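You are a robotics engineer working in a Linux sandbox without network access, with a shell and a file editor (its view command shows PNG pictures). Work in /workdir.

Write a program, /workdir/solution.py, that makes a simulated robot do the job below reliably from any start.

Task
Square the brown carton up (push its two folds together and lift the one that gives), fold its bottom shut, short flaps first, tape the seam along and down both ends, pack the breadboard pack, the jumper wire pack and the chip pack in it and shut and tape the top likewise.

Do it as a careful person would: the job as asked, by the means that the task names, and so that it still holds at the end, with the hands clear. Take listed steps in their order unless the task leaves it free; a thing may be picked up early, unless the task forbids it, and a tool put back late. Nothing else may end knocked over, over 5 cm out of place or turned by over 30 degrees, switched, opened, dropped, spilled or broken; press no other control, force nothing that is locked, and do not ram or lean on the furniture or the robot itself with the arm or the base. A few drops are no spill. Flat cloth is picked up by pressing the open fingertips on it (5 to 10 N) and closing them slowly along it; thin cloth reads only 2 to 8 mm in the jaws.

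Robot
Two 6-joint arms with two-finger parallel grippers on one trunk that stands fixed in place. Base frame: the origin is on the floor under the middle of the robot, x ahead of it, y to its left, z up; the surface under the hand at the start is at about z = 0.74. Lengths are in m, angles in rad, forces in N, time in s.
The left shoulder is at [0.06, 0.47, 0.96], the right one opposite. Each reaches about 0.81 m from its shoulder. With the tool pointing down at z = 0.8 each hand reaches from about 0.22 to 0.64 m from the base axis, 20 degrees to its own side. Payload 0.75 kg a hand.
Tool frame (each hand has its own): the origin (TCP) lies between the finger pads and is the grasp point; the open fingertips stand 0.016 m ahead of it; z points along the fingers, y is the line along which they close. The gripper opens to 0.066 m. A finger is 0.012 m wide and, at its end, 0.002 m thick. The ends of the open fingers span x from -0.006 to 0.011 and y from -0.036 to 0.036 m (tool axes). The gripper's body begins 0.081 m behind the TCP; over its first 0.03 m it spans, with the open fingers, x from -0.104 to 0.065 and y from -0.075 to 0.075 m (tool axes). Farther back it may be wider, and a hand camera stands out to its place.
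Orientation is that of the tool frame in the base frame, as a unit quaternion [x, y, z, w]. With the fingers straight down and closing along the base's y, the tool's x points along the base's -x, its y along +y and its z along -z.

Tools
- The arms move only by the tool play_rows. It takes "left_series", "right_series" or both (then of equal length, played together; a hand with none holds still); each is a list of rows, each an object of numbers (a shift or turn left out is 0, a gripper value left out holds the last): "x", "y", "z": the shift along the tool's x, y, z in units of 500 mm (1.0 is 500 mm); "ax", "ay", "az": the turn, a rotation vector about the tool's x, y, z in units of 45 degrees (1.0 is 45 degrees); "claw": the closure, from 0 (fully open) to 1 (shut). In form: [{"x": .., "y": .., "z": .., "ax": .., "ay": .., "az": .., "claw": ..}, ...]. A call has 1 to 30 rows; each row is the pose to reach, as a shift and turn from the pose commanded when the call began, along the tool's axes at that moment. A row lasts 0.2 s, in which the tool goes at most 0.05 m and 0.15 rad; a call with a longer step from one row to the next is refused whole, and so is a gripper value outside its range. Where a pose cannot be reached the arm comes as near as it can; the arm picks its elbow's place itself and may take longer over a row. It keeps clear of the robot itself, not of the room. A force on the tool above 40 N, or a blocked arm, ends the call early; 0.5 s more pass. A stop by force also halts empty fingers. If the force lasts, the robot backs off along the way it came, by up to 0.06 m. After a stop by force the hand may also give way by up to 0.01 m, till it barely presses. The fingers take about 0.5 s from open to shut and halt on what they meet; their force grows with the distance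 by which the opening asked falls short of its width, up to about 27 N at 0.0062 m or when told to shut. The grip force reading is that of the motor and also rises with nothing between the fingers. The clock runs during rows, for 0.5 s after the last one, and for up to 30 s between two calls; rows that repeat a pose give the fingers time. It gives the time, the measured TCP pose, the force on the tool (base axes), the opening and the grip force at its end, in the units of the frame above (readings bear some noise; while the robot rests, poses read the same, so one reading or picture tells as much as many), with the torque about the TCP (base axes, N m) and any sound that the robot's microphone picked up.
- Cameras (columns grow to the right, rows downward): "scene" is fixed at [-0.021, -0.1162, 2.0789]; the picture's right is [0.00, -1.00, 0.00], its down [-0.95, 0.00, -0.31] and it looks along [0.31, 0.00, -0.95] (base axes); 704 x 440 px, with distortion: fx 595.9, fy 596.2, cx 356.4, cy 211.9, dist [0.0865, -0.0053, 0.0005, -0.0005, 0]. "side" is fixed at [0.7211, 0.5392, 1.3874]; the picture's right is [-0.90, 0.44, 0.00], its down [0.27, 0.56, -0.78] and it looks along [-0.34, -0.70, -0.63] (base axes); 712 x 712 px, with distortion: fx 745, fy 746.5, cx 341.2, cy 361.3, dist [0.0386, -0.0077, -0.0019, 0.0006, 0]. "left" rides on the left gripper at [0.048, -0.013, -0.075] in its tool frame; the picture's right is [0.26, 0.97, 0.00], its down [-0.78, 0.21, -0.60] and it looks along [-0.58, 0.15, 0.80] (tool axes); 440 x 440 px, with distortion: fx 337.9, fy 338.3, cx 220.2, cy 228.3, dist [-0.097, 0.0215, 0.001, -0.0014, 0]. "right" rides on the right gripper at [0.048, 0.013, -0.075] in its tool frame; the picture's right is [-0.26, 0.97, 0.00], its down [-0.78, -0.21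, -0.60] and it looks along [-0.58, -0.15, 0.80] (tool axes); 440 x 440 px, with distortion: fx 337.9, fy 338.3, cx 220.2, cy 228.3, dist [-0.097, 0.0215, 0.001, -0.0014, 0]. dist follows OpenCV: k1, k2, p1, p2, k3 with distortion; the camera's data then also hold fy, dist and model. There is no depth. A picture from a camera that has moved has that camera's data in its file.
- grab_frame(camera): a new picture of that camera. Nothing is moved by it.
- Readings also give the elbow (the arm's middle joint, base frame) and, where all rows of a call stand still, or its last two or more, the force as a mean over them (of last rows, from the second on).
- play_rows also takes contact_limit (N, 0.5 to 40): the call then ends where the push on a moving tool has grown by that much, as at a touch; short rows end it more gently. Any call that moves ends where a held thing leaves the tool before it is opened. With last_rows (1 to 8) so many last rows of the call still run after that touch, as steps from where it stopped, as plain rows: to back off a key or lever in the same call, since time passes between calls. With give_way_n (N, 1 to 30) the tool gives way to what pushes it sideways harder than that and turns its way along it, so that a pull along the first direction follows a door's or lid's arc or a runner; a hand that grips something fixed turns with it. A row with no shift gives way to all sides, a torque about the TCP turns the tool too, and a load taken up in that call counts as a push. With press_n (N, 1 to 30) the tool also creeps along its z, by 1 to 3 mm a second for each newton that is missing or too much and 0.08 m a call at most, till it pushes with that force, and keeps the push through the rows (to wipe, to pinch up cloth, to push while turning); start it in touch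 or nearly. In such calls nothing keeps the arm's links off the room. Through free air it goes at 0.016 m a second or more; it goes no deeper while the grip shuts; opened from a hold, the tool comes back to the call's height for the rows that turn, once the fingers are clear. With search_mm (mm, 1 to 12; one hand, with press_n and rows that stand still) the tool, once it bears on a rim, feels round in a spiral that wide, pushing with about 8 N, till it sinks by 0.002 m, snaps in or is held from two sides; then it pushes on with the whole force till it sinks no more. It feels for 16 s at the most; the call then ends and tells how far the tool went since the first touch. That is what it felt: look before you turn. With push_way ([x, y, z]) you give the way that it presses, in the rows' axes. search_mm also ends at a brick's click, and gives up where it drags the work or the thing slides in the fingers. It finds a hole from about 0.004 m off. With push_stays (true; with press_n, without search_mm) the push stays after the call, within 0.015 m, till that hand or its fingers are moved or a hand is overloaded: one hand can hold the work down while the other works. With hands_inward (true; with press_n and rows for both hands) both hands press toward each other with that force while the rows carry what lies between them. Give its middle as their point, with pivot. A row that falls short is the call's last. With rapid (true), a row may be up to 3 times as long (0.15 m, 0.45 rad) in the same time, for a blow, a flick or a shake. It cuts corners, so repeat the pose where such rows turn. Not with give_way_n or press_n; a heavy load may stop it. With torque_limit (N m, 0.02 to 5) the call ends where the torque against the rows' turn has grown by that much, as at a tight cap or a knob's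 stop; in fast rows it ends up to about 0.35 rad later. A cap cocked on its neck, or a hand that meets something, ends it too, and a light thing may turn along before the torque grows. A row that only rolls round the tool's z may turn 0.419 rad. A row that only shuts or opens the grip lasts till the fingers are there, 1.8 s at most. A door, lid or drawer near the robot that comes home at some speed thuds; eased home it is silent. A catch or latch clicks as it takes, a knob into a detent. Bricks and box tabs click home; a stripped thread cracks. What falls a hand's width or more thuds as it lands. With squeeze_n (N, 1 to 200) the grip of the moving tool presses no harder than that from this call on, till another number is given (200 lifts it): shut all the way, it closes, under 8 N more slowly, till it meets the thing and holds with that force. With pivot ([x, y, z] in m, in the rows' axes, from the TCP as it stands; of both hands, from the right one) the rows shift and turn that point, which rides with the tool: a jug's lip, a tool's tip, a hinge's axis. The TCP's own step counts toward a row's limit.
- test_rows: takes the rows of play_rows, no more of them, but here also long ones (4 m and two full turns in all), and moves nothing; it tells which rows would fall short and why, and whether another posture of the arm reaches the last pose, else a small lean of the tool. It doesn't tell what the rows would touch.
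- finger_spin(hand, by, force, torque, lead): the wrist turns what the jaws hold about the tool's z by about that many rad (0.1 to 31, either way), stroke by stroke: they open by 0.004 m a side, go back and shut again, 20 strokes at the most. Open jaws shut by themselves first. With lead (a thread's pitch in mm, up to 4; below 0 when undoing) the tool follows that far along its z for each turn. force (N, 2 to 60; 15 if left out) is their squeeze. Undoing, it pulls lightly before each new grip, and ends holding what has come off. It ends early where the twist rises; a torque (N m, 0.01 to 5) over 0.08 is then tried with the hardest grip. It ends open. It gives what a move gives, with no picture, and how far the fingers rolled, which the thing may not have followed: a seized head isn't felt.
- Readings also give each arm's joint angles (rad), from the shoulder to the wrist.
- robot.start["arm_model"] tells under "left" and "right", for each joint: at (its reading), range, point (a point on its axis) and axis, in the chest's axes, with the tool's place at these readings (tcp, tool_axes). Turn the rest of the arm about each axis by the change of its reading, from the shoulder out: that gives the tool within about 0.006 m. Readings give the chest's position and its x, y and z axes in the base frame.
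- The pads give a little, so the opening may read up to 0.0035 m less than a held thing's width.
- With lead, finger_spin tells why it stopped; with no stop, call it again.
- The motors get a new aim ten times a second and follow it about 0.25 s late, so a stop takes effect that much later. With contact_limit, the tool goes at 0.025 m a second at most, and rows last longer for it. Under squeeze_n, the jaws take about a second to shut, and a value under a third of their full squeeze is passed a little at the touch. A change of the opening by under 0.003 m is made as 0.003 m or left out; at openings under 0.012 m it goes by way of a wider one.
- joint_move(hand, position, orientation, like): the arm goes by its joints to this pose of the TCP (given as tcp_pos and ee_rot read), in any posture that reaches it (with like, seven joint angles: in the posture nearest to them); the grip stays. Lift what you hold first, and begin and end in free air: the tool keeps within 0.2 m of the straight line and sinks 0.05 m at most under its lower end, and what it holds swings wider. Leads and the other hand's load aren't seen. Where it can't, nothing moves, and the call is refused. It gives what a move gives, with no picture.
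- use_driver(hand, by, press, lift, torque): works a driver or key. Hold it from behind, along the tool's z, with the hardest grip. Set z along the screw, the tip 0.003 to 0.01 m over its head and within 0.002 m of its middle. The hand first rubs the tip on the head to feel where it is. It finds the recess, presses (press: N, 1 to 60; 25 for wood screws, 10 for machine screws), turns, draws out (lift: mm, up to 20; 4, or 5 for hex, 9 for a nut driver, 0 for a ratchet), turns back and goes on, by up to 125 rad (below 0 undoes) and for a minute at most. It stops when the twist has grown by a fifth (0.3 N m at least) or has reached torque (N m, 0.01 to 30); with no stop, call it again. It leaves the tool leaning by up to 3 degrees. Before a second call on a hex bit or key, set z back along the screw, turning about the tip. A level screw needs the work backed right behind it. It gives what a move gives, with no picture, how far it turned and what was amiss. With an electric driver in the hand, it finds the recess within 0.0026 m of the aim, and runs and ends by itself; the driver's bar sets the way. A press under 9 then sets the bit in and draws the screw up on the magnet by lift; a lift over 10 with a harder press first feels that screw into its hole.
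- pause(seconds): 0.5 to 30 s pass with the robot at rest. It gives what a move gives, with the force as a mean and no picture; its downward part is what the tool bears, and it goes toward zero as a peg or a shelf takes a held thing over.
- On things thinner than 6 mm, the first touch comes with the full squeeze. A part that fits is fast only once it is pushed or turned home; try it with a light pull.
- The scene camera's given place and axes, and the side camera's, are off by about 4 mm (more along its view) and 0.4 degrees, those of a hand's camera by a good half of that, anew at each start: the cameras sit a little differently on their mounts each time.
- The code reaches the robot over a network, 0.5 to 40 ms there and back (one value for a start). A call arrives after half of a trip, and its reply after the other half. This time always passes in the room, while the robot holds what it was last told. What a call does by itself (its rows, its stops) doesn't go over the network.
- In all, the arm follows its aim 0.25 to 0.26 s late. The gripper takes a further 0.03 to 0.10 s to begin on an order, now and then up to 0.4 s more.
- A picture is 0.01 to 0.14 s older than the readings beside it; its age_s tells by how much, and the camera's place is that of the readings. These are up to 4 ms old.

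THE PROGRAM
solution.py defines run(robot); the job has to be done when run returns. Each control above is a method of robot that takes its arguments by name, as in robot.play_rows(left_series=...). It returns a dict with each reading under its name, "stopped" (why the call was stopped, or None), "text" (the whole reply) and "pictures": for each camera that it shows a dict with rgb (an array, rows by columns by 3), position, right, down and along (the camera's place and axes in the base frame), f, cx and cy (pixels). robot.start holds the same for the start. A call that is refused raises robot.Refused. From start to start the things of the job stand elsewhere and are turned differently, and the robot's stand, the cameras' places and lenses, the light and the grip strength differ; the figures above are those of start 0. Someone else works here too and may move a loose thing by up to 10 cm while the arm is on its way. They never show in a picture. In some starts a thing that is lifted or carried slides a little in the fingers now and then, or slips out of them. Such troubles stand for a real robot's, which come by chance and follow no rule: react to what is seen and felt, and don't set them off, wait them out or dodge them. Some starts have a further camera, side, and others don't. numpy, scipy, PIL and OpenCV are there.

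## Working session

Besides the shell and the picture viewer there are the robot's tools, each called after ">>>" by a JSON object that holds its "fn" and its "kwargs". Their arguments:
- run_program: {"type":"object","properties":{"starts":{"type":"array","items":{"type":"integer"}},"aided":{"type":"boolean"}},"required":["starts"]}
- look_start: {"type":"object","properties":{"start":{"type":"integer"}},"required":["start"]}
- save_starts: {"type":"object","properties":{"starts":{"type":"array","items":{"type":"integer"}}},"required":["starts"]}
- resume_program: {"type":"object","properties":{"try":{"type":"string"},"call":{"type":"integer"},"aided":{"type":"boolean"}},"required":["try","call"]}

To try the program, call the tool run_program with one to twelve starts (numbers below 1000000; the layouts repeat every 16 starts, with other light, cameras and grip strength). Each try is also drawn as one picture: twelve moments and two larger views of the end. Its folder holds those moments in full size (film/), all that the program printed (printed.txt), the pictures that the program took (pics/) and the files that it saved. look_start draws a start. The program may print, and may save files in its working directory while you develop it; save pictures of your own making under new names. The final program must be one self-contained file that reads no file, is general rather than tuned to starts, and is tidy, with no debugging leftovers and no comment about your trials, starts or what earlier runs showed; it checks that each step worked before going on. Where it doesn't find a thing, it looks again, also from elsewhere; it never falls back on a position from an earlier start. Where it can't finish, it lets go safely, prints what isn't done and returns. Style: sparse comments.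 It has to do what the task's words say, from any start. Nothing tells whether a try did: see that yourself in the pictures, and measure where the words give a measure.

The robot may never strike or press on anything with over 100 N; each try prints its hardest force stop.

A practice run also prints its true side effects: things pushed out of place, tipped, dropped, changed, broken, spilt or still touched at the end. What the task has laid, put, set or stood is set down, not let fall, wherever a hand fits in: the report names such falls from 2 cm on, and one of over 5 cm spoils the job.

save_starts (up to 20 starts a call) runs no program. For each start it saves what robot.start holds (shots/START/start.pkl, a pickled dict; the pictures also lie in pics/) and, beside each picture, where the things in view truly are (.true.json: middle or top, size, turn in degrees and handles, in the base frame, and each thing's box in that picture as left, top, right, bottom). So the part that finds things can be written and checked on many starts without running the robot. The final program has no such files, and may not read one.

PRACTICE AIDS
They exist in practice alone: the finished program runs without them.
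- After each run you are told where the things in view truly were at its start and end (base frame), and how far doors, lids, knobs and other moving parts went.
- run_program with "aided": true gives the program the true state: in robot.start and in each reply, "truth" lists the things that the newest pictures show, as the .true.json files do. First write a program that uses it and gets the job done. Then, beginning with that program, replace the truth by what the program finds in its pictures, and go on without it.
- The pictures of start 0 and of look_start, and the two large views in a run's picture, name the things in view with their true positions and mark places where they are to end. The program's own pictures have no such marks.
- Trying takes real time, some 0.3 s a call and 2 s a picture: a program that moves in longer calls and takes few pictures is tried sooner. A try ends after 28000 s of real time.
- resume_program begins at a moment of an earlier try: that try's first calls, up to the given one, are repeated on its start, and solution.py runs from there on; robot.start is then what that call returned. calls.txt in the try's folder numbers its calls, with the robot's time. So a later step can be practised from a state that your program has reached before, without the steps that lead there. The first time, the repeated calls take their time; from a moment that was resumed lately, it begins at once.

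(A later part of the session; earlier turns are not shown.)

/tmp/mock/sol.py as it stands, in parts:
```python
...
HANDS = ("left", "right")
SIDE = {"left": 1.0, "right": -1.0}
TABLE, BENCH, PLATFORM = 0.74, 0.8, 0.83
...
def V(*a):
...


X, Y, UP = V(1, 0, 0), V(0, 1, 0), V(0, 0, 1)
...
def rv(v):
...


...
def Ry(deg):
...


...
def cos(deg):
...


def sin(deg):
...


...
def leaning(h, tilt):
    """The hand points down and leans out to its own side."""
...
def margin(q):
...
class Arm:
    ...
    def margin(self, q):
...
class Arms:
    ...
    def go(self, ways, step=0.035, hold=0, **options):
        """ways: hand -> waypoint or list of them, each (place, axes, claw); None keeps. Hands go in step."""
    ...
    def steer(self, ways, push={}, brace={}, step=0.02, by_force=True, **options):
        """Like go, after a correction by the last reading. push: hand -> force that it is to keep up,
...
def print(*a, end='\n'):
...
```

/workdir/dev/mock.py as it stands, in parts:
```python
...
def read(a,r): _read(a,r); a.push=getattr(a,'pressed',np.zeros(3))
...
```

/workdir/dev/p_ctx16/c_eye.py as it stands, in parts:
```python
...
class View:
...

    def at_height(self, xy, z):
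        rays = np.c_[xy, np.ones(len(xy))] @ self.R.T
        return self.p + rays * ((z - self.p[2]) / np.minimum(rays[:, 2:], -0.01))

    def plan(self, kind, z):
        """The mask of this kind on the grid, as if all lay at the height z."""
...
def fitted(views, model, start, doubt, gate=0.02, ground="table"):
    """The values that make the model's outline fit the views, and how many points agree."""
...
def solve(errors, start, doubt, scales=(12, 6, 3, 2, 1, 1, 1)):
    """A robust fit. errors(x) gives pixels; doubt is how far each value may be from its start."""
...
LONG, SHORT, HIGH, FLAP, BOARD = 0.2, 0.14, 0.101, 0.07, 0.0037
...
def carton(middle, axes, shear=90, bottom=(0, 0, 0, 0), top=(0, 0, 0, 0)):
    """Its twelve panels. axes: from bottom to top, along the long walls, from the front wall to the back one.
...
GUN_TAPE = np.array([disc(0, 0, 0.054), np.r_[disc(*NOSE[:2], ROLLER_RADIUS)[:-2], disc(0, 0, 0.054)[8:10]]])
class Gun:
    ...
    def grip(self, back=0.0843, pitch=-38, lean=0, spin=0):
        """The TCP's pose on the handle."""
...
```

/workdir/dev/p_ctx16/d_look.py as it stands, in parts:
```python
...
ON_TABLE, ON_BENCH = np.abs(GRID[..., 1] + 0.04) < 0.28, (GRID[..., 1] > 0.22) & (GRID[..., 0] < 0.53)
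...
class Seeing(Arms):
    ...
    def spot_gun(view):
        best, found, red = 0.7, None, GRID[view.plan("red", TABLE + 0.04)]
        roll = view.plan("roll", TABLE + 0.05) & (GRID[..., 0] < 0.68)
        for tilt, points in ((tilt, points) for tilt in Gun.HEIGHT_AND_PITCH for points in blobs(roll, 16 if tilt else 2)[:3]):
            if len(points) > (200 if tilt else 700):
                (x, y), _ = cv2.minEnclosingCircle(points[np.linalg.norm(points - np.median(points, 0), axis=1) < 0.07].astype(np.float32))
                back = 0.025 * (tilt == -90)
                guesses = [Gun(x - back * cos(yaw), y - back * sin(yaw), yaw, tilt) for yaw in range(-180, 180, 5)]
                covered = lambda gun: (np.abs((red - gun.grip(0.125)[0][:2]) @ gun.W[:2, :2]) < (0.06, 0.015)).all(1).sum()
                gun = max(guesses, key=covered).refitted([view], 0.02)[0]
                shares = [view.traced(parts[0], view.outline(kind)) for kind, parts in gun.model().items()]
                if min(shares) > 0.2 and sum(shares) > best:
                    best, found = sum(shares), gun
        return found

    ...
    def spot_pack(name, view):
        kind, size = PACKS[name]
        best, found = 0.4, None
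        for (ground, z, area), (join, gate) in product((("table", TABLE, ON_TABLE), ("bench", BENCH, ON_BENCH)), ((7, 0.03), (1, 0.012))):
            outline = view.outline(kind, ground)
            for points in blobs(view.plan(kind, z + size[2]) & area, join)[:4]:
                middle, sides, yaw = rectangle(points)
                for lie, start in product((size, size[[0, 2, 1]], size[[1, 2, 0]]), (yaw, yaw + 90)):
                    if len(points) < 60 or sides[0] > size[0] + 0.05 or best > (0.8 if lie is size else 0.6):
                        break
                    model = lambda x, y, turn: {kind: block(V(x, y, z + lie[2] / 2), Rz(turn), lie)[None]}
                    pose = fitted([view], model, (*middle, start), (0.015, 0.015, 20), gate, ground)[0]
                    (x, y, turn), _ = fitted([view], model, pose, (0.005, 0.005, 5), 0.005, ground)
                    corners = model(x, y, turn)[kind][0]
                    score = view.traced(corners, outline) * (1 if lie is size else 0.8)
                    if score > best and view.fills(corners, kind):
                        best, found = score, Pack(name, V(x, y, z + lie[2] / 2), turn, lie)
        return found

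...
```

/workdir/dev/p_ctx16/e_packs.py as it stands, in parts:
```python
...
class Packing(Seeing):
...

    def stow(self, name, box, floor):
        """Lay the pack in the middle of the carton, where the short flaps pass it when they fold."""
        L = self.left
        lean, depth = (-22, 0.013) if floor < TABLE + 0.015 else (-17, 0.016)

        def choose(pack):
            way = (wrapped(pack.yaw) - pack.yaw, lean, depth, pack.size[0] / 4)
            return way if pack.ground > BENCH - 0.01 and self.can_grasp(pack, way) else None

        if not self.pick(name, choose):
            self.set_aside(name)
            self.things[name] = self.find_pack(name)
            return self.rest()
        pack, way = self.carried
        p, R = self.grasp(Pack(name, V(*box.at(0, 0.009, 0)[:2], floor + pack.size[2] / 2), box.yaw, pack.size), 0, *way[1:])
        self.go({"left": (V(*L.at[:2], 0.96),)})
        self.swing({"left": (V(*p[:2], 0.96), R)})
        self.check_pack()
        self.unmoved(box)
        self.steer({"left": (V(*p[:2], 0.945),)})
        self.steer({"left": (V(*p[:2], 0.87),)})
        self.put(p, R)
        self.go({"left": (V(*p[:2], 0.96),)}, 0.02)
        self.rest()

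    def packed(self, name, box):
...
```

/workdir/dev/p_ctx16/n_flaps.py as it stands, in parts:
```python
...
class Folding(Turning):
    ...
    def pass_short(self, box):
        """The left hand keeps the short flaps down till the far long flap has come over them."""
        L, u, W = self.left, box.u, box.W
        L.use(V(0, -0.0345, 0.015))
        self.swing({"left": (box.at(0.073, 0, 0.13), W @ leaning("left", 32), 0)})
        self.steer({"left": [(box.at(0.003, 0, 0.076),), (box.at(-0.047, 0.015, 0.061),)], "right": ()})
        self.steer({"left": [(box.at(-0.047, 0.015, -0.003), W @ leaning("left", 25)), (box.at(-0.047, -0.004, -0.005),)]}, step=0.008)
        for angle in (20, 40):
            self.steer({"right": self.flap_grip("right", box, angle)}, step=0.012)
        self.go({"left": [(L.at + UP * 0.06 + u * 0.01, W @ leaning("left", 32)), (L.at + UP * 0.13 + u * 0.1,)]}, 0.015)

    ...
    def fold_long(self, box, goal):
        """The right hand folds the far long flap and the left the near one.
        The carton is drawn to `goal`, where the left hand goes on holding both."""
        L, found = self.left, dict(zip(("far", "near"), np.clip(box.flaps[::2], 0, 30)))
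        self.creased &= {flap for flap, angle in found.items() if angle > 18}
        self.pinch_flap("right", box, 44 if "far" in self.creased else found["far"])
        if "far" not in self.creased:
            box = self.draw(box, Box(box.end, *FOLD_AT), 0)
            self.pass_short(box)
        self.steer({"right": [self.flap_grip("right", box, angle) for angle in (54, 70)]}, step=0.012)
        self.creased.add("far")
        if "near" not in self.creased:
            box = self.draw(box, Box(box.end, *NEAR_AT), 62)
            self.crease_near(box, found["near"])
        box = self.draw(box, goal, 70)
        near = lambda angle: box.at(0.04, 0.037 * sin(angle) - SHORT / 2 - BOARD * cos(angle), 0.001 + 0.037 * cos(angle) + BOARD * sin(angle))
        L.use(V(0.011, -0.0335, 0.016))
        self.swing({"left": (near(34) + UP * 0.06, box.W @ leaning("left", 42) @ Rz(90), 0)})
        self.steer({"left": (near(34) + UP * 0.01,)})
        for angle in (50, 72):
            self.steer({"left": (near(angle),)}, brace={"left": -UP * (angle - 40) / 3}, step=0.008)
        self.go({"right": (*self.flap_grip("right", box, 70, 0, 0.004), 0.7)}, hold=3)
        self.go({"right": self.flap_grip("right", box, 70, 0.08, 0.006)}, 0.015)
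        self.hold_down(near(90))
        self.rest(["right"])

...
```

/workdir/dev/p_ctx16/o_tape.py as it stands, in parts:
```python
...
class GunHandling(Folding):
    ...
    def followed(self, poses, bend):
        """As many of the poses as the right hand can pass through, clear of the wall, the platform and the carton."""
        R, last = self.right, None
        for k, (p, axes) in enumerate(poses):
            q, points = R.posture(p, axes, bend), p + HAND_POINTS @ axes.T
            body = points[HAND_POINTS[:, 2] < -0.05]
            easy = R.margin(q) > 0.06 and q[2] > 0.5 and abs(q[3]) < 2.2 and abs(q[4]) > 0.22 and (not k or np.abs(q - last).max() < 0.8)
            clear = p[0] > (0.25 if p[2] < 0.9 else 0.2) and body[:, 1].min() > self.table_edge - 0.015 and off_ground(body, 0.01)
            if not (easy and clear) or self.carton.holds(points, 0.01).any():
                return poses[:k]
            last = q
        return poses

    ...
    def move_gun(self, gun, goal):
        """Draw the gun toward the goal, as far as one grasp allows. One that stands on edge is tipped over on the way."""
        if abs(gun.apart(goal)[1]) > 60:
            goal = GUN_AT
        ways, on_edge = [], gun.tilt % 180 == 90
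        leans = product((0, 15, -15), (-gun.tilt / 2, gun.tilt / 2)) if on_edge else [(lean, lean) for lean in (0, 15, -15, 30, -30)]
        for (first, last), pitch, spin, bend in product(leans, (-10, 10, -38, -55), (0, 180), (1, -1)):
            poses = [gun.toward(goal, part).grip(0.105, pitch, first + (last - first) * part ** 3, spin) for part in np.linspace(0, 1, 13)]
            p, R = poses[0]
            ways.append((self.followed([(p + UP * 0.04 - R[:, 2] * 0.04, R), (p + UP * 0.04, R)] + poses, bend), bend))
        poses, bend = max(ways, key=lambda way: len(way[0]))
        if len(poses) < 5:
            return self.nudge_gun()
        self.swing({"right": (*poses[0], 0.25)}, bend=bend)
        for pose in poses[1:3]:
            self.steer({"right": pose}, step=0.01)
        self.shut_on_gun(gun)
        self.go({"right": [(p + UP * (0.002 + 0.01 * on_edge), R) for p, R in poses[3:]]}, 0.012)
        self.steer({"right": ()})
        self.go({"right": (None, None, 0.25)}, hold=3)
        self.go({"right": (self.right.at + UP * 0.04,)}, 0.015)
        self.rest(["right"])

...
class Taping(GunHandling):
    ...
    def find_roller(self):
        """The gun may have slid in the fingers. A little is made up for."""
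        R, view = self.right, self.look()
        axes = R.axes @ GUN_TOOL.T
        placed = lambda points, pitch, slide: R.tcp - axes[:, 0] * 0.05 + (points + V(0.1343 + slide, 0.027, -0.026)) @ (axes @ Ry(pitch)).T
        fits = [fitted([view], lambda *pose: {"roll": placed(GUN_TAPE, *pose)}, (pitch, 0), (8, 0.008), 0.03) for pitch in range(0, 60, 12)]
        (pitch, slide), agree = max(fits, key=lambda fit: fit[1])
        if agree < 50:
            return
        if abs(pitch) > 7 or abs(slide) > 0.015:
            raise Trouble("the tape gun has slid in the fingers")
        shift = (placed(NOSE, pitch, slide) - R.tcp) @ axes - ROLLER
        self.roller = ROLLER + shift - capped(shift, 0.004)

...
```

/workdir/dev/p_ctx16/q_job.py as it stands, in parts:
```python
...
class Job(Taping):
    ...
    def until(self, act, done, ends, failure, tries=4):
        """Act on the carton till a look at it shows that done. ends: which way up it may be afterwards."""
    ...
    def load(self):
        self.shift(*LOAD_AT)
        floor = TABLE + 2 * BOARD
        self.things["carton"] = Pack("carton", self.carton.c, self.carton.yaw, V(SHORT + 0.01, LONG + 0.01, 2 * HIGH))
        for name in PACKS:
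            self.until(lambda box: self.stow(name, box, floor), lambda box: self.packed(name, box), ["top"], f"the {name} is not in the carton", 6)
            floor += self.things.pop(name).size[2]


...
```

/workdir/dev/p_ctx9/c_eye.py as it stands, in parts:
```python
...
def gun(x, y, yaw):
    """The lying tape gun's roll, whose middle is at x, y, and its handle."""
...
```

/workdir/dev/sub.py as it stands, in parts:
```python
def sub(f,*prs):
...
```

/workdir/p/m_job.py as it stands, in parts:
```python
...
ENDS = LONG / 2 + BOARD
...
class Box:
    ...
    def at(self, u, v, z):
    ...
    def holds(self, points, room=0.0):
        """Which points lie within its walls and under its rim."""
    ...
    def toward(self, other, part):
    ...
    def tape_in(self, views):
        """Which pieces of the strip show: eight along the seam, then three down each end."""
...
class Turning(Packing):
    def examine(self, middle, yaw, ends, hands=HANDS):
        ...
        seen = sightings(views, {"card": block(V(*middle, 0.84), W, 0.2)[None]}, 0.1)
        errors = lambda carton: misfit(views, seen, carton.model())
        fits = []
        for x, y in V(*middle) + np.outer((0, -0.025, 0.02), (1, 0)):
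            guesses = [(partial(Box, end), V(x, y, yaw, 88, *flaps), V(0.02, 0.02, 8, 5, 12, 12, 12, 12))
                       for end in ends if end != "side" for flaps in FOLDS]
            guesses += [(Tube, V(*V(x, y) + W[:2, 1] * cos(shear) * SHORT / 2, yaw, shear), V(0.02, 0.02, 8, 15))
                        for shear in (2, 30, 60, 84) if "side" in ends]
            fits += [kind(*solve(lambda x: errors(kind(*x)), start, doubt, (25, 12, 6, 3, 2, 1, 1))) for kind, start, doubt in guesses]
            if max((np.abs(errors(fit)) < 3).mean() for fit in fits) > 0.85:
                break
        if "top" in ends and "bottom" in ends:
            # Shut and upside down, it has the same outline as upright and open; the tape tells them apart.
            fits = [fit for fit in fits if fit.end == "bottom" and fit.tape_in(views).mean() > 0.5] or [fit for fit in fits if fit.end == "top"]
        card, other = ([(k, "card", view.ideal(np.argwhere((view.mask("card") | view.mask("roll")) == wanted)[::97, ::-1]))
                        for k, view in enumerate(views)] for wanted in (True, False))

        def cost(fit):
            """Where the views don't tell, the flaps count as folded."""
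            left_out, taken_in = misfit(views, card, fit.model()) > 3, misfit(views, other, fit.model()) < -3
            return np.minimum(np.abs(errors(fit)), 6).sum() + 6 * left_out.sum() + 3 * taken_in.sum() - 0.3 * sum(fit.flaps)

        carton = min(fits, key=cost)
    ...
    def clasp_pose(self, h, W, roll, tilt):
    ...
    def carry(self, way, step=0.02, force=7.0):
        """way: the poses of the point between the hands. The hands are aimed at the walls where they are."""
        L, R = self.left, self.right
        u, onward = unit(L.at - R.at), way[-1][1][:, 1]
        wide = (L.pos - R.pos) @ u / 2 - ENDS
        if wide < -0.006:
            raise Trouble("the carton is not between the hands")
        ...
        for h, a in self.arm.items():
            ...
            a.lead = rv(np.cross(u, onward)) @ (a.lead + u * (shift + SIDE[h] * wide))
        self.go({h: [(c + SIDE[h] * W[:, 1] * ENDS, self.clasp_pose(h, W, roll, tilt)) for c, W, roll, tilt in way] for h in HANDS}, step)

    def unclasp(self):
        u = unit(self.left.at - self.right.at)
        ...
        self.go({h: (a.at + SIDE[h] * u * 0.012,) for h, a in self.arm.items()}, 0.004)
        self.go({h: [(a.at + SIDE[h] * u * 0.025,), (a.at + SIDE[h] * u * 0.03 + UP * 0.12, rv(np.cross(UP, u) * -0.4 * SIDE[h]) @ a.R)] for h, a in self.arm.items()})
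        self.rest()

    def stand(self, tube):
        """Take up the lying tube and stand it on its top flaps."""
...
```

```bash
cd /workdir && cat > /tmp/e.py <<'E'
exec(open('dev/sub.py').read())
sub('p/c_eye.py','''    def at_height(self, xy, z):
        rays = np.c_[xy, np.ones(len(xy))] @ self.R.T
        return self.p + rays * ((z - self.p[2]) / np.minimum(rays[:, 2:], -0.01))

''','')
sub('p/d_look.py','''                (x, y), _ = cv2.minEnclosingCircle(points[np.linalg.norm(points - np.median(points, 0), axis=1) < 0.07].astype(np.float32))
''','''                core = points[np.linalg.norm(points - np.median(points, 0), axis=1) < 0.07]
                (x, y), _ = cv2.minEnclosingCircle(core.astype(np.float32))
''','''        best, found = 0.4, None
        for (ground, z, area), (join, gate) in product((("table", TABLE, ON_TABLE), ("bench", BENCH, ON_BENCH)), ((7, 0.03), (1, 0.012))):
''','''        best, found, grounds = 0.4, None, (("table", TABLE, ON_TABLE), ("bench", BENCH, ON_BENCH))
        for (ground, z, area), (join, gate) in product(grounds, ((7, 0.03), (1, 0.012))):
''')
sub('p/m_job.py','''            fits += [kind(*solve(lambda x: errors(kind(*x)), start, doubt, (25, 12, 6, 3, 2, 1, 1))) for kind, start, doubt in guesses]
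''','''            fits += [kind(*solve(lambda x: errors(kind(*x)), start, doubt, (25, 12, 6, 3, 2, 1, 1)))
                     for kind, start, doubt in guesses]
''','''            fits = [fit for fit in fits if fit.end == "bottom" and fit.tape_in(views).mean() > 0.5] or [fit for fit in fits if fit.end == "top"]
''','''            taped = [fit for fit in fits if fit.end == "bottom" and fit.tape_in(views).mean() > 0.5]
            fits = taped or [fit for fit in fits if fit.end == "top"]
''','''        self.go({h: [(c + SIDE[h] * W[:, 1] * ENDS, self.clasp_pose(h, W, roll, tilt)) for c, W, roll, tilt in way] for h in HANDS}, step)
''','''        self.go({h: [(c + SIDE[h] * W[:, 1] * ENDS, self.clasp_pose(h, W, roll, tilt)) for c, W, roll, tilt in way]
                 for h in HANDS}, step)
''','''        self.go({h: [(a.at + SIDE[h] * u * 0.025,), (a.at + SIDE[h] * u * 0.03 + UP * 0.12, rv(np.cross(UP, u) * -0.4 * SIDE[h]) @ a.R)] for h, a in self.arm.items()})
''','''        self.go({h: [(a.at + SIDE[h] * u * 0.025,),
                     (a.at + SIDE[h] * u * 0.03 + UP * 0.12, rv(np.cross(UP, u) * -0.4 * SIDE[h]) @ a.R)]
                 for h, a in self.arm.items()})
''')
sub('p/n_flaps.py','''        self.steer({"left": [(box.at(-0.047, 0.015, -0.003), W @ leaning("left", 25)), (box.at(-0.047, -0.004, -0.005),)]}, step=0.008)
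''','''        self.steer({"left": [(box.at(-0.047, 0.015, -0.003), W @ leaning("left", 25)), (box.at(-0.047, -0.004, -0.005),)]},
                   step=0.008)
''','''        near = lambda angle: box.at(0.04, 0.037 * sin(angle) - SHORT / 2 - BOARD * cos(angle), 0.001 + 0.037 * cos(angle) + BOARD * sin(angle))
''','''        near = lambda angle: box.at(0.04, -SHORT / 2, 0.001) + box.W @ Ry(angle) @ V(-BOARD, 0, 0.037)
''')
sub('p/o_tape.py','''            easy = R.margin(q) > 0.06 and q[2] > 0.5 and abs(q[3]) < 2.2 and abs(q[4]) > 0.22 and (not k or np.abs(q - last).max() < 0.8)
''','''            easy = R.margin(q) > 0.06 and q[2] > 0.5 and abs(q[3]) < 2.2 and abs(q[4]) > 0.22
''','''            if not (easy and clear) or self.carton.holds(points, 0.01).any():
''','''            if not (easy and clear) or k and np.abs(q - last).max() >= 0.8 or self.carton.holds(points, 0.01).any():
''','''            poses = [gun.toward(goal, part).grip(0.105, pitch, first + (last - first) * part ** 3, spin) for part in np.linspace(0, 1, 13)]
''','''            poses = [gun.toward(goal, part).grip(0.105, pitch, first + (last - first) * part ** 3, spin)
                     for part in np.linspace(0, 1, 13)]
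''','''        placed = lambda points, pitch, slide: R.tcp - axes[:, 0] * 0.05 + (points + V(0.1343 + slide, 0.027, -0.026)) @ (axes @ Ry(pitch)).T
        fits = [fitted([view], lambda *pose: {"roll": placed(GUN_TAPE, *pose)}, (pitch, 0), (8, 0.008), 0.03) for pitch in range(0, 60, 12)]
''','''        pivot = R.tcp - axes[:, 0] * 0.05
        placed = lambda points, pitch, slide: pivot + (points + V(0.1343 + slide, 0.027, -0.026)) @ (axes @ Ry(pitch)).T
        model = lambda *pose: {"roll": placed(GUN_TAPE, *pose)}
        fits = [fitted([view], model, (pitch, 0), (8, 0.008), 0.03) for pitch in range(0, 60, 12)]
''')
sub('p/q_job.py','''            self.until(lambda box: self.stow(name, box, floor), lambda box: self.packed(name, box), ["top"], f"the {name} is not in the carton", 6)
''','''            self.until(partial(self.stow, name, floor), partial(self.packed, name), ["top"], f"the {name} is not in the carton", 6)
''')
sub('p/e_packs.py','def stow(self, name, box, floor):','def stow(self, name, floor, box):')
E
python3 /tmp/e.py && python3 - <<'E'
import numpy as np,math
c,s=math.cos(.6),math.sin(.6); B=.0037
print(np.array([[c,0,s],[0,1,0],[-s,0,c]])@[-B,0,.037], [.037*s-B*c,0,.037*c+B*s])
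E
grep -n "stow" dev/mock.py dev/x5.py; python3 dev/mock.py dev/x5.py 6 | cut -c1-300; ./final.sh; cp -r p dev/p_v1
```

```text
[0.01783803 0.         0.03262659] [0.017838029740450498, 0, 0.03262659490321973]
6 t=769 calls 462 pics 97 Not 340,-135 38.0 Not 340,-135 38.0 clear_table:lplatform=-6@44 clear_table:lchip=-0@45 long:lbox=1@189 long:rbox=-2@202 end_strip:rlean=-48@240 end_strip:rsing=6@240 end_strip:hands=8@250 load2:lbox=-2@375 long2:lbox=1@460 long2:rbox=-2@476 end_strip2:rlean=-48@513 end_str
1873 /workdir/solution.py
```

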